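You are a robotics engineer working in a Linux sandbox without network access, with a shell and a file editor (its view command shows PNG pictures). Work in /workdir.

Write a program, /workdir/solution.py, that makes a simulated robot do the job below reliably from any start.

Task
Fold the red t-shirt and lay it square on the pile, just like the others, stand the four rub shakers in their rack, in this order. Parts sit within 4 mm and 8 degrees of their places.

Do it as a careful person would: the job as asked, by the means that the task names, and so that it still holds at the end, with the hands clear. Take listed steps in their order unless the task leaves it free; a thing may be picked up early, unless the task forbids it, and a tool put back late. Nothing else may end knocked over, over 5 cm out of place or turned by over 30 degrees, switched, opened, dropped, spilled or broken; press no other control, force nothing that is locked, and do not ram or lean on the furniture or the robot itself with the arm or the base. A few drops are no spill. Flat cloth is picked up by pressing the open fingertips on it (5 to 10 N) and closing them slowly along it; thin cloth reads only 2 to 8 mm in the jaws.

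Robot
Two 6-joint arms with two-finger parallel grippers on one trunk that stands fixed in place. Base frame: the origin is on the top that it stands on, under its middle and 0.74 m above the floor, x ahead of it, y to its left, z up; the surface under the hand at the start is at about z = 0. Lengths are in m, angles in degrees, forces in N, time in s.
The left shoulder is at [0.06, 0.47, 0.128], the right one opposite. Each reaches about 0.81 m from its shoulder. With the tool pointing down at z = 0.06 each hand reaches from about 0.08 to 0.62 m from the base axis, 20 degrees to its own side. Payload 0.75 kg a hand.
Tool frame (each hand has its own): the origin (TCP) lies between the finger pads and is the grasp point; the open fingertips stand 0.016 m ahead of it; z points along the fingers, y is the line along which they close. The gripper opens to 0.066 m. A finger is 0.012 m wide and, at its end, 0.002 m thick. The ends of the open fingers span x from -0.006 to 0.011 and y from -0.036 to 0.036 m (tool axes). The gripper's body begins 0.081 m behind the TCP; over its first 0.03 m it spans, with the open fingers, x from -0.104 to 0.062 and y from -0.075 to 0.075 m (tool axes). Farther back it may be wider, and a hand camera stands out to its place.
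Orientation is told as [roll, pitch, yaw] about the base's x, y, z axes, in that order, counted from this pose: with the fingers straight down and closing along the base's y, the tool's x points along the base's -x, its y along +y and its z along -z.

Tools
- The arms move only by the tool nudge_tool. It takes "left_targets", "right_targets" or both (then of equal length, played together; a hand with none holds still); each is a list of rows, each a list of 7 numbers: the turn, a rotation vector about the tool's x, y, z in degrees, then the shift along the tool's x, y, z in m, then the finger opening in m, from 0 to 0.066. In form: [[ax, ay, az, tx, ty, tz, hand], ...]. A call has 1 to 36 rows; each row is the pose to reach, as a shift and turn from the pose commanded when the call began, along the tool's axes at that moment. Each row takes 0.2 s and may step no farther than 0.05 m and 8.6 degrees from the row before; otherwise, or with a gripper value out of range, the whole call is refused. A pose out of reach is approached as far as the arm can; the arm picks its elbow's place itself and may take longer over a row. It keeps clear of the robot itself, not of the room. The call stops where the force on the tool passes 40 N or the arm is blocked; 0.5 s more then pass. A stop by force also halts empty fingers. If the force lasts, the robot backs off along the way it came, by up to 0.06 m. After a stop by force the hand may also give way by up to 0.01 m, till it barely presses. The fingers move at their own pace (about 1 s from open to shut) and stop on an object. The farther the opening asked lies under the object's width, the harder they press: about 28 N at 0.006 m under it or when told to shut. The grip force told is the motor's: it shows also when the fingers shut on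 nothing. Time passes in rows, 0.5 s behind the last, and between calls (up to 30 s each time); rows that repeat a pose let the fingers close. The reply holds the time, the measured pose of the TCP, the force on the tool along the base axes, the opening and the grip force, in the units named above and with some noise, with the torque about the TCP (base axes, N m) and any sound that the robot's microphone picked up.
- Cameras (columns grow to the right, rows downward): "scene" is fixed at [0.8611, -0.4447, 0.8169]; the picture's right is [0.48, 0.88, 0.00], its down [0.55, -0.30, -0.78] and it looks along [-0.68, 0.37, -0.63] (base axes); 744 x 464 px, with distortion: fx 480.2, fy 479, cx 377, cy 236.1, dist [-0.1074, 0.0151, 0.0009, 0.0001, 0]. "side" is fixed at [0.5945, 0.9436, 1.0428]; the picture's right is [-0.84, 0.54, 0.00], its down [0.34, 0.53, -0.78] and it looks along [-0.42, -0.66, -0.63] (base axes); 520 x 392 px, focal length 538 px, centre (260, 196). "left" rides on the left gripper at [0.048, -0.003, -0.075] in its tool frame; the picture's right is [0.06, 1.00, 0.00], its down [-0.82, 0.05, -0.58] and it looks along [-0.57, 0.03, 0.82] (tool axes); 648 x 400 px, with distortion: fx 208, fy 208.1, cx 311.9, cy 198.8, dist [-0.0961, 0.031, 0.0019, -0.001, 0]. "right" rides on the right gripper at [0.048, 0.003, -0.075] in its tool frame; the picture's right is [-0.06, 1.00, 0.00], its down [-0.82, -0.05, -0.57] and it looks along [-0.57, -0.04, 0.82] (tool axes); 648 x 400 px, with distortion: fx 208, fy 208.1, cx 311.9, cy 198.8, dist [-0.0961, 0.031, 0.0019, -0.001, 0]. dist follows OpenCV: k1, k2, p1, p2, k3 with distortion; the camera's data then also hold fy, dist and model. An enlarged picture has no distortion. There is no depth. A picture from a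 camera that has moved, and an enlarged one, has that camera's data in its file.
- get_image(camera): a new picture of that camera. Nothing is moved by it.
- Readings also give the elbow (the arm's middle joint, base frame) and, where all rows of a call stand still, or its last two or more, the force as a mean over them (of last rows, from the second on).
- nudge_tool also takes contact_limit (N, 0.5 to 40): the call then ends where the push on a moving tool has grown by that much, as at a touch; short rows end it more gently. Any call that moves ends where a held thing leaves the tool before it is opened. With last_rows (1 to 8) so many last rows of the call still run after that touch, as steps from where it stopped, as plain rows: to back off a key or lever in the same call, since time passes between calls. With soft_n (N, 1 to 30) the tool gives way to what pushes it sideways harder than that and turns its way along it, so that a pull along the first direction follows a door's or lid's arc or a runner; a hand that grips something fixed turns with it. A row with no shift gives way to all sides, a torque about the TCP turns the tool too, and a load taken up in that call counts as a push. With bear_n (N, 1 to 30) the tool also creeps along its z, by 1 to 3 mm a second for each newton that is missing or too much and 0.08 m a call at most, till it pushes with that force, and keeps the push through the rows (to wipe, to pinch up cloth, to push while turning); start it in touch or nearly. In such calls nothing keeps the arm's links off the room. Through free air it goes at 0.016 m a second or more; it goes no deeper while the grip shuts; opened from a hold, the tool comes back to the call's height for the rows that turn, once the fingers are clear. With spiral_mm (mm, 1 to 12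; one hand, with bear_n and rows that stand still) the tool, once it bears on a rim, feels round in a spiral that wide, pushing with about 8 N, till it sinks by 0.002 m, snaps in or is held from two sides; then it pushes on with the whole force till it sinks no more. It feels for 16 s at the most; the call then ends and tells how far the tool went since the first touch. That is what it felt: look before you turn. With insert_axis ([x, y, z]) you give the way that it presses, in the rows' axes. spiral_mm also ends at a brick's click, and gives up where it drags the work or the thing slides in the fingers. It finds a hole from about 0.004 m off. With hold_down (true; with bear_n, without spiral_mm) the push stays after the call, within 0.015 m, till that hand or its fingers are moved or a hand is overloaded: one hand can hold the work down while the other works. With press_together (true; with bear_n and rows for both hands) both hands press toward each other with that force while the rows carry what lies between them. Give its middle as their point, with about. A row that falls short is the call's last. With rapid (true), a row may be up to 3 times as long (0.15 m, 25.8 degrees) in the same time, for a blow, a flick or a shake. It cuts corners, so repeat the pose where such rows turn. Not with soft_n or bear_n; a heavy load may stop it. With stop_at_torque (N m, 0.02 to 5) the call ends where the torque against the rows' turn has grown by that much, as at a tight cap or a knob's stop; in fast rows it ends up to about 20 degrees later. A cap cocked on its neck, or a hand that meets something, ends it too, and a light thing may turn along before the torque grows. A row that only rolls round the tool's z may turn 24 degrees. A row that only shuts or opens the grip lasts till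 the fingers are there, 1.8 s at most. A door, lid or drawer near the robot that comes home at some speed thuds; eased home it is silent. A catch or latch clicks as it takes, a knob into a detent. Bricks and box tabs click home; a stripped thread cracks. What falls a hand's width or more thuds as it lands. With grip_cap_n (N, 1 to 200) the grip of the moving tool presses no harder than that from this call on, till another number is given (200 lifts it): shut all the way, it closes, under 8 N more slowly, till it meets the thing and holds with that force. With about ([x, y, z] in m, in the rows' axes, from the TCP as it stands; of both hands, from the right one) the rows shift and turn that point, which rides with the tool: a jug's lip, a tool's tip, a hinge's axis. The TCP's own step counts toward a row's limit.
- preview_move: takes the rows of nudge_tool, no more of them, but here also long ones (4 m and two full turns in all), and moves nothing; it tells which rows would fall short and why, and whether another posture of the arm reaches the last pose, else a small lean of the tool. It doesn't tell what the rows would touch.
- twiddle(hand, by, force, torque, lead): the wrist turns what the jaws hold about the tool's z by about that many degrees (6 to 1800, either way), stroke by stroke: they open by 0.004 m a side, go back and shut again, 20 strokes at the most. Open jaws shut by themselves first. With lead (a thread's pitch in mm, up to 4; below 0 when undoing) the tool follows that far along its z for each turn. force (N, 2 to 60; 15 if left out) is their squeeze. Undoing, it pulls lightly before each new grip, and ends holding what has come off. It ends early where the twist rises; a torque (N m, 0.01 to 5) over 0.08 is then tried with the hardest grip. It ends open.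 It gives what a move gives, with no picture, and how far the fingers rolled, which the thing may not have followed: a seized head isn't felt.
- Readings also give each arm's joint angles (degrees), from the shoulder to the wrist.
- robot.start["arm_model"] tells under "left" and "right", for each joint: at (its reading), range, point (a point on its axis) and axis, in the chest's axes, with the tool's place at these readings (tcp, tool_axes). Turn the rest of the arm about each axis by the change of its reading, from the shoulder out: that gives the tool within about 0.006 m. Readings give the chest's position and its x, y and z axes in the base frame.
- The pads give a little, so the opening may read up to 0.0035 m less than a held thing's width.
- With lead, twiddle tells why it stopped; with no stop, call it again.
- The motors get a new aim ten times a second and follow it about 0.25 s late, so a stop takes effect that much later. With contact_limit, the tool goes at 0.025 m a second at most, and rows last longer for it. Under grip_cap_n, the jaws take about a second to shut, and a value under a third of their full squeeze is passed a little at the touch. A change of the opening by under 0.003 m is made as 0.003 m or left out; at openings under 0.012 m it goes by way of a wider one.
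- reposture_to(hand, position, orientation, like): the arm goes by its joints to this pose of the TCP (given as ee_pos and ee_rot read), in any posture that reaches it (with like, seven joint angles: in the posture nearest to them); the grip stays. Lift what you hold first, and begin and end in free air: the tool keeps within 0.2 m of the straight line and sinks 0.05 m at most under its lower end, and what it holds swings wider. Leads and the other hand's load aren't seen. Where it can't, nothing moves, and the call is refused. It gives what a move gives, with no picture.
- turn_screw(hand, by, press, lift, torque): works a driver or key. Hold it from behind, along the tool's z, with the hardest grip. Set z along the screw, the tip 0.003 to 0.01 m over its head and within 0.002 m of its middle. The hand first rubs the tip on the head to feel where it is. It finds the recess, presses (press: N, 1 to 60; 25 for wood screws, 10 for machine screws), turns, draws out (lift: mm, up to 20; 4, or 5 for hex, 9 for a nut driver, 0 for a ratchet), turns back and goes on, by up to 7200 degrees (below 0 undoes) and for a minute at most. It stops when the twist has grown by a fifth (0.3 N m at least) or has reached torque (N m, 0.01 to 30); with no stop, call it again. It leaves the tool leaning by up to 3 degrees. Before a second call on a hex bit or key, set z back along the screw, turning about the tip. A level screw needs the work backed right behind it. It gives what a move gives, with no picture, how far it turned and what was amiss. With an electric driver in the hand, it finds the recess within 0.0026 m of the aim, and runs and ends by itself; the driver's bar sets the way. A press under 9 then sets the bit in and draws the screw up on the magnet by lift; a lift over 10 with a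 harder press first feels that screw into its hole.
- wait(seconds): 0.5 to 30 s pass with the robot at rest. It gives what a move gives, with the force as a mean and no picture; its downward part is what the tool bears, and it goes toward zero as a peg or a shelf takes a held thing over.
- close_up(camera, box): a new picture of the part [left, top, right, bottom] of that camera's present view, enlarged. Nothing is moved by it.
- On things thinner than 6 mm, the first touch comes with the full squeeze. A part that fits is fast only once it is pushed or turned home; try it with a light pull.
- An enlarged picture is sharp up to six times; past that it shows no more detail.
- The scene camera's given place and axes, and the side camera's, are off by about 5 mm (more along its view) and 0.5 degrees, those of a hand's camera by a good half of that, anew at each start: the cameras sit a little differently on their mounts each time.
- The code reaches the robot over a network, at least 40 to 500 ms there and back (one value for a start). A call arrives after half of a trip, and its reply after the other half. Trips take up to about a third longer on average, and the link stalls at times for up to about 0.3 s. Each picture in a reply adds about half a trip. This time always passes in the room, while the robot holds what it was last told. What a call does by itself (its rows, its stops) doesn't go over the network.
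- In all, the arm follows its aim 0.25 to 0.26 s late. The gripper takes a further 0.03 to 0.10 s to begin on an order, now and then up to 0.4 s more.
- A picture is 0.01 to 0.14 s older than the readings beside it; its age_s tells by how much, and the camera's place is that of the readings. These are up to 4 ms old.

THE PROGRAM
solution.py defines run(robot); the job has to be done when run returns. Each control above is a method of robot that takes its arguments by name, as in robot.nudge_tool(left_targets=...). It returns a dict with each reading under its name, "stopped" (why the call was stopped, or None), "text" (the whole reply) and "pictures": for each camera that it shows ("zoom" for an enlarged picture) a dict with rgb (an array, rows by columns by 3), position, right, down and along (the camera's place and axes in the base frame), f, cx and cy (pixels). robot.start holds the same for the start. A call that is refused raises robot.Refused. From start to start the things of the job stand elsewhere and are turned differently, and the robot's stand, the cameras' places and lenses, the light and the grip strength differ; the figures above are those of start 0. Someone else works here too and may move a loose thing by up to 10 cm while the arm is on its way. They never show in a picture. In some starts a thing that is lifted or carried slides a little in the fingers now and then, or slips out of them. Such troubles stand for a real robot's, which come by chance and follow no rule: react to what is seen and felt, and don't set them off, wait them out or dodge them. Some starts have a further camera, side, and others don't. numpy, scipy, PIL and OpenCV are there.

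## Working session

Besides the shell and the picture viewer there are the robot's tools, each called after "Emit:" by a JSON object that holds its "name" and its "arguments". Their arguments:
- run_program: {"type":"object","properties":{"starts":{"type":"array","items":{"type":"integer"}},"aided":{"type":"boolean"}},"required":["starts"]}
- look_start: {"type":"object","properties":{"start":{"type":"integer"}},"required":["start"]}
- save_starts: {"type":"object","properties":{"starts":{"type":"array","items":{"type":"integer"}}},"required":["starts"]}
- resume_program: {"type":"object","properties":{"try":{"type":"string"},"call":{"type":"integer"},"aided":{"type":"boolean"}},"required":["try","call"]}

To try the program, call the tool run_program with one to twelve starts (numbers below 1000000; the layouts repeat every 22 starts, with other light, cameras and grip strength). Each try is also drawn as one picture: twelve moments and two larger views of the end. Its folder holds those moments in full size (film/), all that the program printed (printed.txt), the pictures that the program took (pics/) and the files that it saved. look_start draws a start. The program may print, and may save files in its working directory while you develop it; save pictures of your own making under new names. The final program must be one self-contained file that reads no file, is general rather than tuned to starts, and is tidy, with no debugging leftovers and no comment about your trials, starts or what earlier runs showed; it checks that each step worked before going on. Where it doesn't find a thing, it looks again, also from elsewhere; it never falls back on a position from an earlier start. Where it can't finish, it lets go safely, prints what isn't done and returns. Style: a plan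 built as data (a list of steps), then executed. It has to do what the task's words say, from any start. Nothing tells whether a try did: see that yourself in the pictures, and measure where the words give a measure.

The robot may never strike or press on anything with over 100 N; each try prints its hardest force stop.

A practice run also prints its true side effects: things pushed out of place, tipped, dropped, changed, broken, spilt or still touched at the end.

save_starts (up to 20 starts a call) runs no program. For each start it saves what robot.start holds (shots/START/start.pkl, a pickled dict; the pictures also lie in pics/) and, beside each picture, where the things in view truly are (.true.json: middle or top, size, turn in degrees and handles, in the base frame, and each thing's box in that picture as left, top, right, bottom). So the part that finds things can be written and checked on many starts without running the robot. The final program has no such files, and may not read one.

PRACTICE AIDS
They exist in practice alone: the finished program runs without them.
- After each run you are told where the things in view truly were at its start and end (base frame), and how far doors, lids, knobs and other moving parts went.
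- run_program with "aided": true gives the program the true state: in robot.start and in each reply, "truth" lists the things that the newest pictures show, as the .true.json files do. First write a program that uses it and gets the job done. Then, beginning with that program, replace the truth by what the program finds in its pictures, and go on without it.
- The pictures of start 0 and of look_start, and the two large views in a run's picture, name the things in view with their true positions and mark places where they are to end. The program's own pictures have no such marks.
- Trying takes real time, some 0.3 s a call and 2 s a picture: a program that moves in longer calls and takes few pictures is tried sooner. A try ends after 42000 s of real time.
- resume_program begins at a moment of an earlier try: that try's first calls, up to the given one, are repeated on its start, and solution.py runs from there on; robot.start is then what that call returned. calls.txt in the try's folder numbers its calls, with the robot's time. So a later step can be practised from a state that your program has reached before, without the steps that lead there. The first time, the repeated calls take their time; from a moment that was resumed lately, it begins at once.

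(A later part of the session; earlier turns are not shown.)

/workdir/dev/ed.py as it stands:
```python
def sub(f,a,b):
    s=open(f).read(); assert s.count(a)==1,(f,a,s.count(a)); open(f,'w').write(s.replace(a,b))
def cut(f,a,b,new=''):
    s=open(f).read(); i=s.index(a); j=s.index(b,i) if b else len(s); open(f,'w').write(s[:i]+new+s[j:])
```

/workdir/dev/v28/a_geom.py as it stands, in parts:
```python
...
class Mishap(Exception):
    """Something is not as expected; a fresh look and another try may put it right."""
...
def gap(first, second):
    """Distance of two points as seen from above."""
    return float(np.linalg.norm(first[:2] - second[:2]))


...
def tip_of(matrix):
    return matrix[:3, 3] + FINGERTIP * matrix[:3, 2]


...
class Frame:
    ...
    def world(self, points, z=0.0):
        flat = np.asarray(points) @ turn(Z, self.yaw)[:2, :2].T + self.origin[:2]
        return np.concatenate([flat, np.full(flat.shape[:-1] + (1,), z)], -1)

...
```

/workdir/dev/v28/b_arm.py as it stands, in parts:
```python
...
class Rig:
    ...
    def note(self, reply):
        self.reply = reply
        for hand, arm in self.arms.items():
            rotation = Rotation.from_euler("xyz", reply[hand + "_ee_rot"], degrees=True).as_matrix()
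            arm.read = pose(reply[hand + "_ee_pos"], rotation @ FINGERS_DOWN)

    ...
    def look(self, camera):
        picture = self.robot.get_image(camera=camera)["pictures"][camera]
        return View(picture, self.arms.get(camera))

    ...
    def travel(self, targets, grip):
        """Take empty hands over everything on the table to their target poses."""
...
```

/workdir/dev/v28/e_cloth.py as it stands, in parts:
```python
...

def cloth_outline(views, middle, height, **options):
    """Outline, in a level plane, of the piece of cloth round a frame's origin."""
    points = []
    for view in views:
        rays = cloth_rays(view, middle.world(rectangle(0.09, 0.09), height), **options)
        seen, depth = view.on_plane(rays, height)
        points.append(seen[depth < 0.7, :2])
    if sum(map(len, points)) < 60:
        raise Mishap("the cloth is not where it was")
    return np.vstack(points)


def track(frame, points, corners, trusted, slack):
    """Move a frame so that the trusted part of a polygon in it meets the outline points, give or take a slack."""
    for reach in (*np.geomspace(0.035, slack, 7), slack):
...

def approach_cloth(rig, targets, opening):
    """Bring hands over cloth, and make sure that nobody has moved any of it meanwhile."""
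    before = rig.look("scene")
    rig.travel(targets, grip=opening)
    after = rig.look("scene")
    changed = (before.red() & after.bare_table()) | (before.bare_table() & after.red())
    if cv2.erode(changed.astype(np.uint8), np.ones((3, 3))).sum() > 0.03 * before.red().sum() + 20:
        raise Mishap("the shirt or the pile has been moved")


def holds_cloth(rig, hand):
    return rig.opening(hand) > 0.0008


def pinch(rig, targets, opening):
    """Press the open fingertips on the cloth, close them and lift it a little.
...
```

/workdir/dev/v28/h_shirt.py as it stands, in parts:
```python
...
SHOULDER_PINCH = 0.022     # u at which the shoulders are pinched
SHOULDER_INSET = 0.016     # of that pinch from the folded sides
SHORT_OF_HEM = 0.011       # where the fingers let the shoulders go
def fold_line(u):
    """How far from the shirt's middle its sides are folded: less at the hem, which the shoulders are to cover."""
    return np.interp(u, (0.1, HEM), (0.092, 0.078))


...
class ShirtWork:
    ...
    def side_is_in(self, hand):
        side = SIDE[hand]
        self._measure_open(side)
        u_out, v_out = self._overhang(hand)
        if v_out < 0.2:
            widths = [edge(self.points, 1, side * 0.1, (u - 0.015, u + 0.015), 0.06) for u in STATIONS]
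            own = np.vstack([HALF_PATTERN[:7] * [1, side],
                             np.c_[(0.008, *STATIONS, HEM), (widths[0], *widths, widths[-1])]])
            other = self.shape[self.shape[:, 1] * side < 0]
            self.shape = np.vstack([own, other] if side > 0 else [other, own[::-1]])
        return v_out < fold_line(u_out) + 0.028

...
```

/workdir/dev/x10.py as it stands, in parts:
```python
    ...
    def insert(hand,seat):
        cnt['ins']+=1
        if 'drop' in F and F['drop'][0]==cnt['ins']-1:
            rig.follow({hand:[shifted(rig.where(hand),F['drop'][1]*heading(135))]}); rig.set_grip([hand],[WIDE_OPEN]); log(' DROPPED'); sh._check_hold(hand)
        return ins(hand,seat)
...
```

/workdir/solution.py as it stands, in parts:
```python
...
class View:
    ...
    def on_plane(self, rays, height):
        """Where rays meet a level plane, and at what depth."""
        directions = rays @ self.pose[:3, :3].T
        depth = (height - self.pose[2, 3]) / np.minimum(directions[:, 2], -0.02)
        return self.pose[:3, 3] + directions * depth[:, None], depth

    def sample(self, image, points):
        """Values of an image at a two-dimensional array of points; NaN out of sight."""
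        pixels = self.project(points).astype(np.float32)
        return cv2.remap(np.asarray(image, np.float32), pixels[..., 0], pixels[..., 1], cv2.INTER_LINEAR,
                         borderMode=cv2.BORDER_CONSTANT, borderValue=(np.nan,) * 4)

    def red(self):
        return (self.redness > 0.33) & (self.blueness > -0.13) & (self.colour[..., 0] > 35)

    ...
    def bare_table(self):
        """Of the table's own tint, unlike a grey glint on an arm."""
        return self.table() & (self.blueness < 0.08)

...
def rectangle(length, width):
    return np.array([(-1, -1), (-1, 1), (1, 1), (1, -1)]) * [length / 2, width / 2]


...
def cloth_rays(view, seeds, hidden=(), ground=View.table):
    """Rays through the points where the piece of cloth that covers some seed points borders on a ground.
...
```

```bash
cd /workdir/dev; cat b_arm.py c_view.py; cat mkf ed.py t6.py
```

```text
# ---------------------------------------------------------------- one arm

class Arm:
    """Kinematics of one arm, with its sag, its friction and the error of its readings.

    The joints are: swing about the vertical, dip of the upper arm, bend of the
    elbow, roll of the forearm, pitch of the wrist and spin of the tool.
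    """

    AXES = (Z, Y, Y, X, Y, X)
    TOOL = np.array([[0.0, 0.0, 1.0], [0.0, 1.0, 0.0], [-1.0, 0.0, 0.0]])
    CLEAR_SIGHT = unit([-0.11, 0.0, 0.99])                    # middle of what the fingers don't hide
    LOWEST = np.radians([-150, -175, 22, -100, 12, -168])
    HIGHEST = np.radians([150, -11, 162, 100, 120, 168])
    SAG = np.radians([0, 0.085, 0.16, 0.9, 0.3, 0])           # per N m of gravity
    FRICTION = np.radians([0.23, 0.42, 0.48, 0.1, 0.1, 0.3])
    LEANS = sorted(range(-15, 50), key=abs)                   # outward, the smallest first
    # Spread of: joint offsets, flex under gravity, camera shift, camera turn.
    ERROR_SPREAD = np.r_[np.radians([1.5, 1.5, 1.5, 3.5, 2.5, 2.5, 0.1, 0.15, 0.6, 0.5]),
                         [0.0022] * 3, np.radians([0.25] * 3)]

    def __init__(self, model, chest):
        points = np.array(model["point"])
        self.shoulder = points[1] + chest
        self.upper = np.linalg.norm(points[3] - points[1])
        self.fore = np.linalg.norm(points[5] - points[3])
        self.hand = np.linalg.norm(np.array(model["tcp"]) - points[5])
        self.error = np.zeros(len(self.ERROR_SPREAD))
        self.mount = None            # told pose of the hand camera in the tool's frame
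        self.read = None             # last reading of the TCP
        self.sent = None             # pose that the motors were last told, in readings' terms
        self.aim = None              # true pose that the arm was last sent to
        self.lag = np.zeros(6)       # side of its friction band that each joint is on
        self.grip = WIDE_OPEN

    def chain(self, joints):
        """Point and axis of each joint, and the pose of the TCP."""
        place, rotation, points, axes = self.shoulder, np.eye(3), [], []
        for axis, angle, link in zip(self.AXES, joints, (0, self.upper, self.fore, 0, 0, self.hand)):
            points.append(place)
            axes.append(rotation @ axis)
            rotation = rotation @ cv2.Rodrigues(axis * angle)[0]
            place = place + link * rotation[:, 0]
        return np.array(points), np.array(axes), pose(place, rotation @ self.TOOL)

    def joints(self, target):
        """Joint angles, elbow up, for a pose; the arm is stretched if it is too far."""
        wrist = target[:3, 3] - self.hand * target[:3, 2] - self.shoulder
        span = np.linalg.norm(wrist)
        cosine = (span ** 2 - self.upper ** 2 - self.fore ** 2) / (2 * self.upper * self.fore)
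        bend = np.arccos(np.clip(cosine, -1, 1))
        swing = np.arctan2(wrist[1], wrist[0])
        dip = -np.arcsin(wrist[2] / span) - np.arctan2(self.fore * np.sin(bend),
                                                        self.upper + self.fore * np.cos(bend))
        forearm = turn(Z, np.degrees(swing)) @ turn(Y, np.degrees(dip + bend))
        rest = forearm.T @ target[:3, :3] @ self.TOOL.T
        return np.array([swing, dip, bend, np.arctan2(rest[1, 0], -rest[2, 0]),
                         np.arccos(np.clip(rest[0, 0], -1, 1)), np.arctan2(rest[0, 1], rest[0, 2])])

    def gravity(self, joints):
        """Rough torque of the arm's weight about each joint."""
        points, axes, tool = self.chain(joints)
        weights = ((7.8, (points[1] + points[2]) / 2, 1), (6.9, (points[2] + points[4]) / 2, 2),
                   (2.0, points[4], 4), (6.9, (tool @ [-0.015, 0, -0.11, 1])[:3], 5))
        torque = np.zeros(6)
        for weight, centre, last in weights:
            lever = centre - points[:last + 1]
            torque[:last + 1] += weight * (lever[:, 0] * axes[:last + 1, 1] - lever[:, 1] * axes[:last + 1, 0])
        return torque

    def misreading(self, joints, error=None):
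        error = self.error if error is None else error
        return error[:6] + np.r_[0, error[6:10], 0] * self.gravity(joints)

    def true_pose(self, read=None, error=None):
        joints = self.joints(self.read if read is None else read)
        return self.chain(joints + self.misreading(joints, error))[2]

    def true_camera(self, told, error=None):
        """True pose of the hand camera, given the pose that came with its picture."""
        error = self.error if error is None else error
        mount = pose(self.mount[:3, 3] + error[10:13], cv2.Rodrigues(error[13:])[0] @ self.mount[:3, :3])
        return self.true_pose(told @ np.linalg.inv(self.mount), error) @ mount

    def motor_joints(self, target):
        """Joint angles that the motors must be told to bring the TCP to a true pose."""
        joints = self.joints(target)
        return joints - self.misreading(joints) - self.SAG * self.gravity(joints)

    def reaches(self, target):
        true, told = self.joints(target), self.motor_joints(target)
        return bool(true[2] > self.LOWEST[2] and (told > self.LOWEST).all() and (told < self.HIGHEST).all())

    def outward(self, point):
        return bearing(point - self.shoulder)

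    def distance(self, point):
        return gap(point, self.shoulder)

    def upright(self, tip, rotation):
        """Fingertip pose, leaning no more than it takes to be within reach."""
        for lean in self.LEANS:
            target = tip_pose(tip, turn(heading(self.outward(tip) - 90.0), lean) @ rotation)
            if self.reaches(target):
                return target
        raise Mishap(f"the place {np.round(tip, 2)} is out of reach")

    def level_jaws(self, tip, rotation):
        """Fingertip pose within reach, leaning only about the line along which the fingers close."""
        way = np.sign(np.cross(rotation[:, 1], rotation[:, 2]) @ heading(self.outward(tip)))
        for lean in self.LEANS:
            target = tip_pose(tip, rotation @ turn(Y, way * lean))
            if self.reaches(target) and self.reaches(shifted(target, 0.02 * Z)):
                return target
        raise Mishap(f"the place {np.round(tip, 2)} is out of reach")

    def viewpoint(self, target, distance, rotation):
        """Pose from which the hand camera sees a point past the fingers, leaning as reach demands."""
        for lean in np.arange(0.0, 60.0, 2.0):
            leaning = turn(heading(self.outward(target) - 90.0), lean) @ rotation
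            place = pose(target - leaning @ (distance * self.CLEAR_SIGHT + self.mount[:3, 3]), leaning)
            if self.reaches(place):
                return place
        raise Mishap(f"the place {np.round(target, 2)} cannot be looked at")


# ---------------------------------------------------------------- the robot

class Rig:
    """The robot's controls, in true base-frame poses."""

    ROWS_PER_CALL = 36
    ROW_TURN = 7.0

    def __init__(self, robot):
        self.robot = robot
        start = robot.start
        self.arms = {hand: Arm(start["arm_model"][hand], np.array(start["chest position"]))
                     for hand in HANDS}
        self.fixed_cameras = [name for name in start["pictures"] if name not in HANDS]
        self.note(start)
        for hand, arm in self.arms.items():
            arm.mount = np.linalg.inv(arm.read) @ View(start["pictures"][hand]).told
            self.resume_from_reading(hand)

    def note(self, reply):
        self.reply = reply
        for hand, arm in self.arms.items():
            rotation = Rotation.from_euler("xyz", reply[hand + "_ee_rot"], degrees=True).as_matrix()
            arm.read = pose(reply[hand + "_ee_pos"], rotation @ FINGERS_DOWN)

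    def opening(self, hand):
        return self.reply[hand + "_gripper_width"]

    def where(self, hand):
        return self.arms[hand].true_pose()

    def nearer_hand(self, point):
        return min(HANDS, key=lambda hand: self.arms[hand].distance(point))

    def look(self, camera):
        picture = self.robot.get_image(camera=camera)["pictures"][camera]
        return View(picture, self.arms.get(camera))

    def play(self, rows, **options):
        """Play rows of (true pose, opening) for each hand; False if the robot stopped early."""
        orders = {hand: self._orders(self.arms[hand], rows[hand]) for hand in rows}
        total = len(next(iter(rows.values())))
        done = 0
        while done < total:
            count = min(self._rows_that_fit(self.arms[hand], orders[hand][done:]) for hand in rows)
            targets = {hand + "_targets": [self._row(self.arms[hand], *order)
                                           for order in orders[hand][done:done + count]] for hand in rows}
            try:
                self.note(self.robot.nudge_tool(**targets, **options))
            except self.robot.Refused as refusal:
                raise Mishap(f"a move was refused: {refusal}") from refusal
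            done += count
            fell_short = any("out of reach" in key for key in self.reply)
            for hand in rows:
                arm = self.arms[hand]
                (arm.sent, arm.grip), arm.aim = orders[hand][done - 1], rows[hand][done - 1][0]
                if self.reply["stopped"] or fell_short:
                    self.resume_from_reading(hand)
            if self.reply["stopped"] or fell_short:
                return False
        return True

    @staticmethod
    def _orders(arm, rows):
        """Motor poses for rows of true poses, each joint led by its friction."""
        orders, before = [], arm.motor_joints(arm.aim)
        for target, grip in rows:
            joints = arm.motor_joints(target)
            arm.lag = np.clip(arm.lag + (joints - before) / np.radians(0.15), -1, 1)
            orders.append((arm.chain(joints + arm.lag * arm.FRICTION)[2], grip))
            before = joints
        return orders

    def _rows_that_fit(self, arm, orders):
        for count, (target, _) in enumerate(orders[:self.ROWS_PER_CALL]):
            if np.linalg.norm(turn_between(arm.sent, target)) > 160:
                return count
        return min(len(orders), self.ROWS_PER_CALL)

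    @staticmethod
    def _row(arm, target, grip):
        shift = arm.sent[:3, :3].T @ (target[:3, 3] - arm.sent[:3, 3])
        return [*turn_between(arm.sent, target).tolist(), *shift.tolist(), float(grip)]

    def resume_from_reading(self, hand):
        """Take the arm's reading as its aim, after the robot has changed the aim by itself."""
        arm = self.arms[hand]
        arm.aim = arm.true_pose()
        arm.sent = arm.chain(arm.motor_joints(arm.aim) + arm.lag * arm.FRICTION)[2]

    def rows(self, start, waypoints, step):
        """Rows for each hand along straight lines through waypoints of (pose, opening)."""
        rows = {hand: [] for hand in waypoints}
        before = dict(start)
        for leg in zip(*waypoints.values()):
            after = dict(zip(waypoints, leg))
            count = max(max(np.linalg.norm(after[hand][0][:3, 3] - before[hand][0][:3, 3]) / step,
                            np.linalg.norm(turn_between(before[hand][0], after[hand][0])) / self.ROW_TURN, 1)
                        for hand in rows)
            for share in np.linspace(0, 1, int(np.ceil(count)) + 1)[1:]:
                for hand in rows:
                    (first, was), (second, grip) = before[hand], after[hand]
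                    rows[hand].append((blend(first, second, share), was + share * (grip - was)))
            before = after
        return rows

    def follow(self, paths, step=0.03, grip=None, **options):
        """Move hands together along straight lines through their lists of poses."""
        for hand in paths:
            self.resume_from_reading(hand)
        start = {hand: (self.arms[hand].aim, self.arms[hand].grip) for hand in paths}
        waypoints = {hand: [(target, self.arms[hand].grip if grip is None else grip) for target in path]
                     for hand, path in paths.items()}
        return self.play(self.rows(start, waypoints, step), **options)

    def set_grip(self, hands, openings, **options):
        """Keep the hands still while their fingers go through a list of openings."""
        return self.play({hand: [(self.arms[hand].aim, grip) for grip in openings] for hand in hands}, **options)

    def settle(self, targets, tolerance=0.002, tries=3):
        """Correct what friction has left between the hands and their target poses."""
        for _ in range(tries):
            off = {hand: [target] for hand, target in targets.items()
                   if np.linalg.norm(self.where(hand)[:3, 3] - target[:3, 3]) > tolerance
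                   or np.linalg.norm(turn_between(self.where(hand), target)) > 1.2}
            if not off:
                return
            self.follow(off, step=0.01)

    def can_reach(self, hand, *places):
        """Ask the robot whether a hand can travel to the first of some poses and go on through the rest."""
        arm = self.arms[hand]
        try:
            rows = [self._row(arm, arm.chain(arm.motor_joints(place))[2], WIDE_OPEN)
                    for place in (*self._way_over(arm, places[0])[1:-1:4], *places)]
            return "fall short" not in self.robot.preview_move(**{hand + "_targets": rows})["text"]
        except (Mishap, self.robot.Refused):
            return False

    def travel(self, targets, grip):
        """Take empty hands over everything on the table to their target poses."""
        paths = {hand: self.even_steps(self._way_over(self.arms[hand], target)) for hand, target in targets.items()}
        longest = max(map(len, paths.values()))
        paths = {hand: path + path[-1:] * (longest - len(path)) for hand, path in paths.items()}
        if not self.follow(paths, step=0.04, grip=grip) and any(
                np.linalg.norm((self.where(hand) - target)[:3, 3]) > 0.02 for hand, target in targets.items()):
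            raise Mishap(f"a move was cut short: {self.reply['stopped'] or 'out of reach'}")

    def rest(self, *hands):
        """Take hands up and back, each in front of its own shoulder."""
        places = {hand: pose(at_height(self.arms[hand].shoulder + 0.25 * X, 0.3), FINGERS_DOWN) for hand in hands}
        away = {hand: place for hand, place in places.items() if not np.allclose(self.arms[hand].aim, place)}
        if away:
            self.travel(away, grip=WIDE_OPEN)

    def make_room_for(self, hand):
        self.rest(*(other for other in HANDS if other != hand))

    def let_go(self):
        """Set down whatever a hand still holds, open both and take them away."""
        for hand, arm in self.arms.items():
            if arm.grip == 0 and self.opening(hand) > 0.02:
                here = self.where(hand)
                self.follow({hand: [shifted(here, (0.02 - here[2, 3]) * Z)]}, step=0.004, contact_limit=7)
            if arm.grip == 0:
                self.resume_from_reading(hand)
                self.set_grip([hand], [WIDE_OPEN])
        self.rest(*HANDS)

    @staticmethod
    def _way_over(arm, target):
        """Poses that rise to a clear height, swing over by the joints and come down to a target."""
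        ends = [end if tip_of(end)[2] >= TRAVEL_HEIGHT
                else arm.upright(at_height(tip_of(end), TRAVEL_HEIGHT), end[:3, :3])
                for end in (arm.true_pose(), target)]
        over = np.linspace(*map(arm.joints, ends), 25)
        return [arm.true_pose(), *(arm.chain(joints)[2] for joints in over), target]

    def even_steps(self, path):
        """The same path, in as few poses as the limits of a row allow."""
        effort = np.cumsum([0] + [max(np.linalg.norm(b[:3, 3] - a[:3, 3]) / 0.036,
                                      np.linalg.norm(turn_between(a, b)) / (self.ROW_TURN - 0.3), 1e-6)
                                  for a, b in zip(path, path[1:])])
        marks = np.interp(np.linspace(0, effort[-1], int(effort[-1]) + 2)[1:], effort, np.arange(len(path)))
        legs = np.minimum(marks.astype(int), len(path) - 2)
        return [blend(path[leg], path[leg + 1], mark - leg) for leg, mark in zip(legs, marks)]


# ---------------------------------------------------------------- pictures

OUT_OF_SIGHT = -1000.0     # pixel coordinate of a point that a camera does not face


class View:
    """One picture with its camera, and its colours measured against the table's."""

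    def __init__(self, picture, arm=None):
        self.arm = arm
        self.rgb = np.asarray(picture["rgb"])
        axes = np.array([picture["right"], picture["down"], picture["along"]], float).T
        self.told = pose(picture["position"], Rotation.from_matrix(axes).as_matrix())
        self.focal = np.array([picture["f"], picture.get("fy") or picture["f"]], float)
        self.centre = np.array([picture["cx"], picture["cy"]], float) - 0.5
        self.lens = np.array(picture.get("dist") if picture.get("dist") is not None else np.zeros(5), float)
        self.pose = arm.true_camera(self.told) if arm else self.told
        self.colour = cv2.GaussianBlur(self.rgb.astype(np.float32), (0, 0), 0.8) + 2
        relative = np.log(self.colour / self._table_colour())
        self.light = relative[..., 1]
        self.redness = relative[..., 0] - relative[..., 1]
        self.blueness = relative[..., 2] - relative[..., 1]
        self.warmth = np.exp(self.light) * (np.exp(self.redness) - 0.75 * np.exp(self.blueness))
        self.kinds = np.stack([self.orange(), self.black(), self.table(), self.red()], -1).astype(np.float32)

    def _table_colour(self):
        """The commonest bright, pale colour where the camera looks at the table's plane."""
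        grid = np.stack(np.meshgrid(np.arange(-0.1, 0.5, 0.008), np.arange(-0.7, 0.7, 0.008), [0.0]), -1)
        seen = self.sample(self.colour, grid[:, :, 0]).reshape(-1, 3)
        seen = seen[np.isfinite(seen[:, 0])]
        for pixels in (seen, self.colour.reshape(-1, 3)[::17]):
            pale = pixels[(pixels[:, 0] < 1.28 * pixels[:, 1]) & (pixels[:, 1] > 75)]
            if len(pale) > 30:
                return np.median(pale[pale[:, 1] >= np.percentile(pale[:, 1], 35)], 0)
        return np.array([165.0, 153.0, 132.0], np.float32)

    def project(self, points):
        """Pixels of base-frame points."""
        local = (np.asarray(points) - self.pose[:3, 3]) @ self.pose[:3, :3]
        x, y = np.moveaxis(local[..., :2] / np.maximum(local[..., 2:], 1e-4), -1, 0)
        k1, k2, p1, p2, k3 = self.lens
        square = np.minimum(x * x + y * y, 5.0)
        radial = 1 + square * (k1 + square * (k2 + square * k3))
        bent = np.stack([x * radial + 2 * p1 * x * y + p2 * (square + 2 * x * x),
                         y * radial + 2 * p2 * x * y + p1 * (square + 2 * y * y)], -1)
        return np.where((square < 5.0)[..., None], bent * self.focal + self.centre, OUT_OF_SIGHT)

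    def rays(self, pixels):
        """Directions, in the camera's axes and of depth 1, through pixels."""
        bent = (np.asarray(pixels, float) - self.centre) / self.focal
        k1, k2, p1, p2, k3 = self.lens
        x, y = bent.T
        for _ in range(12):
            square = x * x + y * y
            radial = 1 + square * (k1 + square * (k2 + square * k3))
            x, y = ((bent[:, 0] - 2 * p1 * x * y - p2 * (square + 2 * x * x)) / radial,
                    (bent[:, 1] - 2 * p2 * x * y - p1 * (square + 2 * y * y)) / radial)
        return np.stack([x, y, np.ones(len(x))], -1)

    def on_plane(self, rays, height):
        """Where rays meet a level plane, and at what depth."""
        directions = rays @ self.pose[:3, :3].T
        depth = (height - self.pose[2, 3]) / np.minimum(directions[:, 2], -0.02)
        return self.pose[:3, 3] + directions * depth[:, None], depth

    def sample(self, image, points):
        """Values of an image at a two-dimensional array of points; NaN out of sight."""
        pixels = self.project(points).astype(np.float32)
        return cv2.remap(np.asarray(image, np.float32), pixels[..., 0], pixels[..., 1], cv2.INTER_LINEAR,
                         borderMode=cv2.BORDER_CONSTANT, borderValue=(np.nan,) * 4)

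    def red(self):
        return (self.redness > 0.33) & (self.blueness > -0.13) & (self.colour[..., 0] > 35)

    def cloth(self):
        return self.red() | self.yellow()

    def brown(self):
        return (self.redness > 0.12) & (self.blueness < -0.05 - 0.13 * self.redness) & (self.light < -0.35)

    def orange(self):
        return self.brown() & (self.redness > 0.31)

    def yellow(self):
        return (self.redness > 0.05) & (self.blueness < -0.45) & (self.light > -0.3)

    def dark(self):
        return (self.redness < 0.14) & (self.light < np.where(self.blueness > 0.07, -0.3, -0.6))

    def black(self):
        """Dark by its own colour, unlike wood in deep shade."""
        return self.dark() & (self.warmth < 0.09)

    def table(self):
        return (abs(self.redness) < 0.14) & (self.blueness > -0.15) & (self.light > -0.55) & ~self.dark()

    def bare_table(self):
        """Of the table's own tint, unlike a grey glint on an arm."""
        return self.table() & (self.blueness < 0.08)

    def outline(self, inside, contrast, outside):
        """Sub-pixel points where one region borders on another; the contrast is high inside."""
        inside = cv2.morphologyEx(inside.astype(np.uint8), cv2.MORPH_OPEN, np.ones((3, 3)))
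        contours = [c[::2, 0] for c in cv2.findContours(inside, cv2.RETR_LIST, cv2.CHAIN_APPROX_NONE)[0]
                    if len(c) > 40]
        if not contours:
            return np.zeros((0, 2))
        points = np.vstack(contours)
        slope = np.gradient(cv2.GaussianBlur(inside.astype(np.float32), (0, 0), 1.5))
        normals = -np.stack([slope[axis][points[:, 1], points[:, 0]] for axis in (1, 0)], -1)
        normals /= np.linalg.norm(normals, axis=1, keepdims=True) + 1e-9
        across = (points[:, None] + np.arange(-4, 4.1, 0.5)[:, None] * normals[:, None]).astype(np.float32)
        profile, within, beyond = (cv2.remap(image.astype(np.float32), across[..., 0], across[..., 1], cv2.INTER_LINEAR)
                                   for image in (contrast, inside, outside))
        drop = profile[:, :1] - profile[:, -1:]
        edge = 0.5 * np.clip((profile - profile[:, -1:]) / np.maximum(drop, 1e-3), 0, 1).sum(1) - 3.65
        good = (within[:, 0] > 0.9) & (beyond[:, -1] > 0.9) & (drop[:, 0] > 8)
        return (points + edge[:, None] * normals)[good]


#!/bin/bash
cd /workdir/dev; cat [a-i]_*.py "$@" > ../solution.py; python3 -m py_compile ../solution.py; date
def sub(f,a,b):
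    s=open(f).read(); assert s.count(a)==1,(f,a,s.count(a)); open(f,'w').write(s.replace(a,b))
def cut(f,a,b,new=''):
    s=open(f).read(); i=s.index(a); j=s.index(b,i) if b else len(s); open(f,'w').write(s[:i]+new+s[j:])
"kinematic dry run of the whole plan with ideal perception; prints worst hand clearance from shakers"
from fake import *
os.chdir('/workdir/dev'); src=''.join(open(f).read() for f in sorted(glob.glob('[a-i]_*.py')))
for i in map(int,sys.argv[1:]):
    g={'__name__':'__main__'}; exec(compile(src,'sol','exec'),g); T=truth(i); F=g['Frame']; r=Sim(i); W=dict(filled=[],step='',sh=None); worst={}
    class V0:
        def __init__(s,p,arm=None): s.told=pose(p['position'],np.array([p['right'],p['down'],p['along']]).T); s.arm=arm
        red=brown=cloth=table=bare_table=lambda s:np.zeros((9,9),bool)
    g['View']=V0; sf=tframe([t for t in T if t['name']=='red t-shirt'][0]); p=max([t for t in T if t['name'].startswith('folded')],key=lambda t:t['centre'][2]); k=[t for t in T if t['name']=='display rack'][0]
    g['spot']=lambda v,c,cs,*a:F(sf.origin,sf.yaw) if len(cs)>20 else F(at_height(k['centre'],0),0)
    g['calibrate']=lambda a,v,f:(f,[1,1]); g['spot_pile']=lambda v:F(at_height(p['centre'],0),p['yaw']-90); g['track']=lambda f,*a:f
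    g['spot_shakers']=lambda *a:[g['Shaker'](np.array(t['centre']),Z) for t in T if t['name']=='rub shaker']
    g['fit_rack']=lambda v,f:f; g['Table'].rack_has_moved=lambda *a:False; g['cap_cover']=lambda *a:1; g['flame_in']=lambda *a:np.zeros(2)
    g['fit_shaker']=lambda v,s,h=0,height_spread=None:s if height_spread is None or any(gap(s.centre,q)<.01 for q in W['filled']) else None
    def dense(C): return np.vstack([np.linspace(a,b,int(np.linalg.norm(a-b)/.004)+2) for a,b in zip(C,np.roll(C,-1,0))])
    def outline(views,mid,h,hidden=None,ground=None):
        s=W.get('shirt')
        if hidden is None: return mid.world(dense(PACKAGE))[:,:2]
        if s.halved: return s.frame.world(dense(rectangle(.19,.175)))[:,:2]
        P=dense(PATTERN)
        for hand,side in SIDE.items():
            n=W.get(hand,0); v=P[:,1]*side
            if n: P[:,1]=side*np.minimum(v,np.where(n==1,np.interp(P[:,0],[.2,.34,.386],[.085,.14,.09]),.085))
        return s.frame.world(P)[:,:2]
    g['cloth_outline']=outline
    def pre(c,name,f):
        old=getattr(c,name) if not isinstance(c,dict) else c[name]
        def new(*a,**k): f(*a); return old(*a,**k)
        c.__setitem__(name,new) if isinstance(c,dict) else setattr(c,name,new)
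    pre(g['ShirtWork'],'find',lambda s:W.update(shirt=s)); pre(g['ShirtWork'],'fold_side',lambda s,h:W.update({h:W.get(h,0)+1}))
    pre(g['ShakerWork'],'_insert',lambda s,h,seat:W['filled'].append(seat[:3,3])); pre(g['ShakerWork'],'_fetch',lambda s,h,sh,f:(W.update(sh=sh),W.setdefault('moves',[]).append((W['step'][10:22],h[0],sh.centre[:2].round(2).tolist()))))
    pre(g,'execute',lambda st:(W.update(step=st.name,sh=None),setattr(r,'held',.045 if 'shakers' in st.name else .003)))
    pre(g['PileWork'],'is_home',lambda s:W.setdefault('push',[]).append([*(1000*s.home.local(s.table.pile.origin)).round(),round(s.table.pile.yaw-s.home.yaw)]))
    pre(g,'steer',lambda *a:a[-1]==16 and print('TOP'))
    old=r.nudge_tool
    def nt(**k):
        n=len(r.tr); o=old(**k); s=W.get('shirt')
        if s and s.table.rack and s.table.loose:
            ob=s.table.obstacles(W['sh']); ob=ob[(ob[:,2]==SHAKER_RADIUS)|(ob[:,3]==RACK_TOP)|(ob[:,3]>.15)]
            for t in r.tr[n:]:
                for h in HANDS:
                    P=HAND_POINTS@t[h][:3,:3].T+t[h][:3,3]; c=np.maximum(np.linalg.norm(P[:,None,:2]-ob[:,:2],axis=2)-ob[:,2],P[:,2:]-ob[:,3]); j=c.min(0).argmin()
                    if c.min()<worst.get(W['step'],(.015,))[0]: worst[W['step']]=(round(c.min(),3),h[0],ob[j].round(2).tolist())
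        return o
    r.nudge_tool=nt; t0=time.time(); g['run'](r)
    print(i,r.n,'calls',round(r.r['clock']),'s; sep',min(np.linalg.norm((t['left']-t['right'])[:3,3]) for t in r.tr).round(3),'push',np.array(W['push']).astype(int).tolist(),len(W['moves']),str(worst).replace('np.float64',''),flush=True)
```

```bash
cd /workdir/dev; cat t43.py; timeout 550 python3 -W ignore t43.py 2>&1 | tail -70
```

```text
from t42 import *
G=ShirtWork.find.__globals__; oldf=G['cloth_outline']; R=[]
for run in ('029','027','024'):
  for a in SL[run].split():
    n=a.split(':')[0]; rig,fs=setup(run,n); Ls=looks(rig,fs); T=truth(int(n))
    p=max([t for t in T if t['name'].startswith('folded')],key=lambda t:t['centre'][2]); tb=Table(rig); tb.pile=Frame(at_height(p['centre'],0),p['yaw']-90)
    sf=tframe([t for t in T if t['name']=='red t-shirt'][0]); W=[ShirtWork(rig,tb,None) for _ in range(2)]
    for w in W: w.frame=sf
    hands=list(HANDS); out=[]
    for x,y,m in Ls:
        V=[View(loadpic(f),rig.arms[cam(f)]) for f in (x,y)]; res=[]
        for w,f in zip(W,(oldf,carve)):
            G['cloth_outline']=f; w._look=lambda:V
            if hands: ok=w.side_is_in(hands[0]); u,v=w._overhang(hands[0]); res.append((ok,u,v-fold_line(u)))
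            else:
                w._measure_open(); res.append([edge(w.points,1,s*fold_line(b[0]),b) for b in((.015,.045),(.3,.37)) for s in(1,-1)]+[edge(w.points,0,HEM,(-.03,.03))])
        G['cloth_outline']=oldf
        if not hands: break
        if res[0][2]<.1: out.append(f"{hands[0][0]}{'TF'[not res[0][0]]}{'TF'[not res[1][0]]} u{res[0][1]*100:.0f}/{res[1][1]*100:.0f} {res[0][2]*1000:.0f}/{res[1][2]*1000:.0f}")
        if res[0][0]: hands.pop(0)
    e=np.array(res)*1000; R.append(e); print(n,' | '.join(out),' || ',e[1].round().astype(int),(e[1]-e[0]).round().astype(int),flush=True)
R=np.array(R); print(R.mean(0),R.std(0))
76 lFF u35/35 68/68 | lTT u11/24 6/2 | rFF u34/34 84/82 | rTT u12/37 10/7  ||  [ 80 -90  75 -86 384] [-10  -1  -1   0   0]
77 lFF u35/35 64/64 | lTT u21/22 5/-3 | rFF u34/34 86/85 | rTT u36/24 17/11  ||  [ 81 -88  75 -89 383] [-7  1 -3  0  0]
78 lFF u34/34 67/67 | lTT u28/21 9/3 | rFF u34/34 84/87 | rTT u36/36 17/17  ||  [ 91 -83  80 -92 384] [ 0  1 -1  0  0]
79 lFF u34/34 70/70 | lTT u37/34 3/-2 | rFF u33/33 79/79 | rTT u14/31 11/10  ||  [ 85 -85  72 -90 382] [ 1 11 -3 -1  0]
80 lFF u34/34 68/68 | lTT u16/24 8/4 | rFF u34/34 82/81 | rTT u10/25 16/14  ||  [ 94 -95  76 -89 383] [ 0  1 -3  1  0]
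81 lFF u34/34 62/62 | lTT u15/23 6/1 | rFF u35/35 81/81 | rTT u11/36 12/9  ||  [ 92 -86  74 -86 383] [ 2  2 -2 -1  0]
82 lFF u34/34 65/65 | lTT u24/38 0/-2 | rFF u35/34 79/80 | rTT u12/33 15/10  ||  [ 88 -89  75 -86 383] [0 9 0 1 0]
83 lFF u34/34 66/66 | lTT u27/36 4/-1 | rFF u34/34 82/82 | rTT u13/37 11/8  ||  [ 80 -90  75 -86 383] [ 0  0 -2 -1  0]
84 lFF u34/34 65/65 | lTT u16/26 5/3 | rFF u34/33 87/88 | rTT u38/35 15/9  ||  [ 93 -88  75 -89 383] [ 0  1 -2  1  0]
86 lFF u34/34 67/67 | lTT u11/24 11/3 | rFF u34/34 78/78 | rTT u34/34 16/6  ||  [ 92 -92  76 -87 383] [-6 -1 -1  1  0]
92 lFF u34/34 66/66 | lTT u11/18 9/-4 | rFF u34/34 80/80 | rTT u28/36 13/9  ||  [ 92 -88  72 -85 383] [-5  8 -2  0  0]
65 lFF u34/34 67/67 | lTT u33/30 6/-0 | rFF u34/34 81/82 | rTT u18/35 10/8  ||  [ 89 -87  78 -86 383] [ 0  1 -4  0  0]
66 lFF u35/35 64/64 | lTT u15/34 5/-0 | rFF u34/35 82/81 | rTT u11/34 11/5  ||  [ 89 -86  77 -83 383] [1 1 0 0 0]
67 lFF u34/34 63/63 | lTT u15/5 1/-3 | rFF u34/34 82/81 | rTT u16/33 13/7  ||  [ 84 -86  72 -84 383] [-2  2 -3  0  0]
68 lFF u35/35 68/68 | lTT u16/29 9/7 | rFF u34/34 84/82 | rTT u11/36 10/7  ||  [ 90 -87  81 -85 383] [-1  7 -2  0  0]
70 lFF u34/34 65/65 | lTT u23/26 7/-1 | rFF u34/34 85/85 | rTT u24/37 12/10  ||  [ 82 -89  76 -88 383] [-4  1 -4 -1  0]
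71 lFF u35/35 66/66 | lTT u15/22 4/2 | rFF u33/33 82/81 | rTT u21/32 7/6  ||  [ 90 -78  74 -83 382] [ 1  2 -3  1  0]
72 lFF u35/35 66/66 | lTT u15/3 5/-2 | rFF u33/33 75/73 | rTT u37/32 17/8  ||  [ 82 -81  74 -88 383] [-1  1 -2  1  0]
73 lFF u34/34 66/66 | lTT u30/25 8/5 | rFF u34/34 82/82 | rTT u11/34 17/8  ||  [ 82 -91  79 -85 385] [-4  1 -4  0  0]
74 lFF u35/35 60/60 | lTT u30/25 10/1 | rFF u33/33 92/93 | rTT u37/37 19/19  ||  [ 83 -86  77 -95 384] [-3  2 -1 -1  0]
75 lFF u36/36 65/65 | lTT u12/18 15/-1 | rFF u34/34 82/82 | rTT u28/36 12/11  ||  [ 92 -86  64 -86 382] [-8  2 -5 -1  0]
52 lFF u34/34 65/65 | lTT u18/22 6/-2 | rFF u34/34 85/85 | rTT u10/35 16/11  ||  [ 81 -92  73 -87 383] [ 2 11 -3 -1  0]
53 lFF u34/34 66/66 | lTT u34/24 8/0 | rFF u34/34 83/82 | rTT u12/37 13/8  ||  [ 91 -90  79 -85 385] [ 1  2 -3 -1  0]
55 lFF u34/34 67/67 | lTT u15/5 7/-0 | rFF u34/34 86/85 | rTT u32/36 14/12  ||  [ 91 -87  76 -88 384] [ 1  2 -2  0  0]
56 lFF u35/35 64/64 | lTT u11/3 6/-4 | rFF u34/33 83/81 | rTT u37/33 15/14  ||  [ 94 -88  67 -91 384] [ 2  9 -4  1  0]
57 lFF u34/34 69/69 | lTT u22/5 0/-4 | rFF u34/34 85/83 | rTT u11/37 11/3  ||  [ 89 -77  70 -83 384] [ 2  8 -2  0  0]
58 lFF u35/35 66/66 | lTT u14/36 6/1 | rFF u34/34 79/77 | rTT u27/34 13/8  ||  [ 93 -89  77 -86 382] [ 2  2 -2  0  0]
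59 lFF u34/34 68/68 | lTT u13/5 5/-1 | rFF u34/34 82/81 | rTT u16/33 11/7  ||  [ 92 -87  69 -83 383] [ 3  1 -3  1  0]
60 lFF u34/34 65/65 | lTT u12/19 7/-2 | rFF u34/34 80/80 | rTT u30/26 16/13  ||  [ 92 -87  76 -89 384] [ 0  2 -3  1  0]
61 lFF u35/35 67/67 | lTT u38/23 6/-0 | rFF u34/34 84/81 | rTT u27/34 16/13  ||  [ 90 -98  79 -91 383] [ 3  3  0  0 -1]
63 lFF u34/34 68/68 | lTT u14/35 5/-4 | rFF u34/34 83/82 | rTT u29/37 14/8  ||  [ 84 -87  75 -85 382] [-2  9  0  1  0]
[[ 89.02 -90.65  77.06 -87.08 383.1 ]
 [ 88.02 -87.42  74.84 -86.98 383.14]] [[4.5  5.08 3.31 2.83 0.79]
 [4.64 4.08 3.65 2.78 0.73]]
```

```bash
cd /workdir/dev; cat > /tmp/e.py <<'EOF'
import sys; sys.path.insert(0,'/workdir/dev')
from ed import *
cut('e_cloth.py','def cloth_outline(','    if sum(map(len, points)) < 60','''def cloth_outline(views, middle, height, **options):
    """Outline, in a level plane, of the piece of cloth round a frame's origin.
    A raised edge seems too far out from across the cloth, so a view that shows the table there overrules it."""
    points = []
    for view in views:
        rays = cloth_rays(view, middle.world(rectangle(0.09, 0.09), height), **options)
        seen, depth = view.on_plane(rays, height)
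        seen = seen[depth < 0.7]
        for other in views:
            if other is not view and len(seen):
                table = cv2.erode(other.table().astype(np.uint8), np.ones((5, 5)))
                seen = seen[~(other.sample(table, seen[None])[0] > 0.5)]
        points.append(seen[:, :2])
''')
cut('e_cloth.py','def approach_cloth(','def holds_cloth','''def approach_cloth(rig, targets, opening):
    """Bring hands over cloth, and make sure that nobody has moved any of it meanwhile.
    Where a fresh look has led to the same place again, it is only the arms that change the picture."""
    before = rig.look("scene")
    rig.travel(targets, grip=opening)
    after = rig.look("scene")
    changed = (before.red() & after.bare_table()) | (before.bare_table() & after.red())
    place = np.mean([tip_of(target) for target in targets.values()], 0)
    if (cv2.erode(changed.astype(np.uint8), np.ones((3, 3))).sum() > 0.03 * before.red().sum() + 20
            and all(gap(place, doubted) > 0.015 for doubted in rig.doubted_places)):
        rig.doubted_places.append(place)
        raise Mishap("the shirt or the pile seems to have been moved")


''')
sub('b_arm.py','''        self.note(start)
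        for hand, arm''','''        self.doubted_places = []     # where the hands held back because the cloth seemed to have moved
        self.note(start)
        for hand, arm''')
sub('h_shirt.py','SHOULDER_INSET = 0.016 ','SHOULDER_INSET = 0.015 ')
sub('h_shirt.py','fold_line(u_out) + 0.028','fold_line(u_out) + 0.025')
EOF
python3 /tmp/e.py; ./mkf; awk 'length>120' ../solution.py; grep -n "def gap" -A3 a_geom.py; timeout 500 python3 -W ignore t6.py 0 9 18; mkdir -p v30; cp [a-i]_*.py v30/
```

```text
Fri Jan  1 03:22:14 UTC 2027
52:def gap(first, second):
53-    """Distance of two points as seen from above."""
54-    return float(np.linalg.norm(first[:2] - second[:2]))
55-
0 235 calls 456 s; sep 0.136 push [[124, -236, 17], [37, -24, 18], [28, 5, 15], [-1, -2, 12]] 7 {}
9 247 calls 485 s; sep 0.136 push [[4, -385, -1], [2, -175, 1], [0, 5, 1]] 8 {}
18 242 calls 471 s; sep 0.136 push [[81, -218, 4], [38, -33, 18], [27, 5, 15]] 8 {"fold the shirt's right side in": ((0.005), 'r', [0.27, -0.36, 0.05, 0.03]), 'fold the shirt in half': ((0.011), 'l', [0.0, 0.0, 0.05, 1.0])}
```

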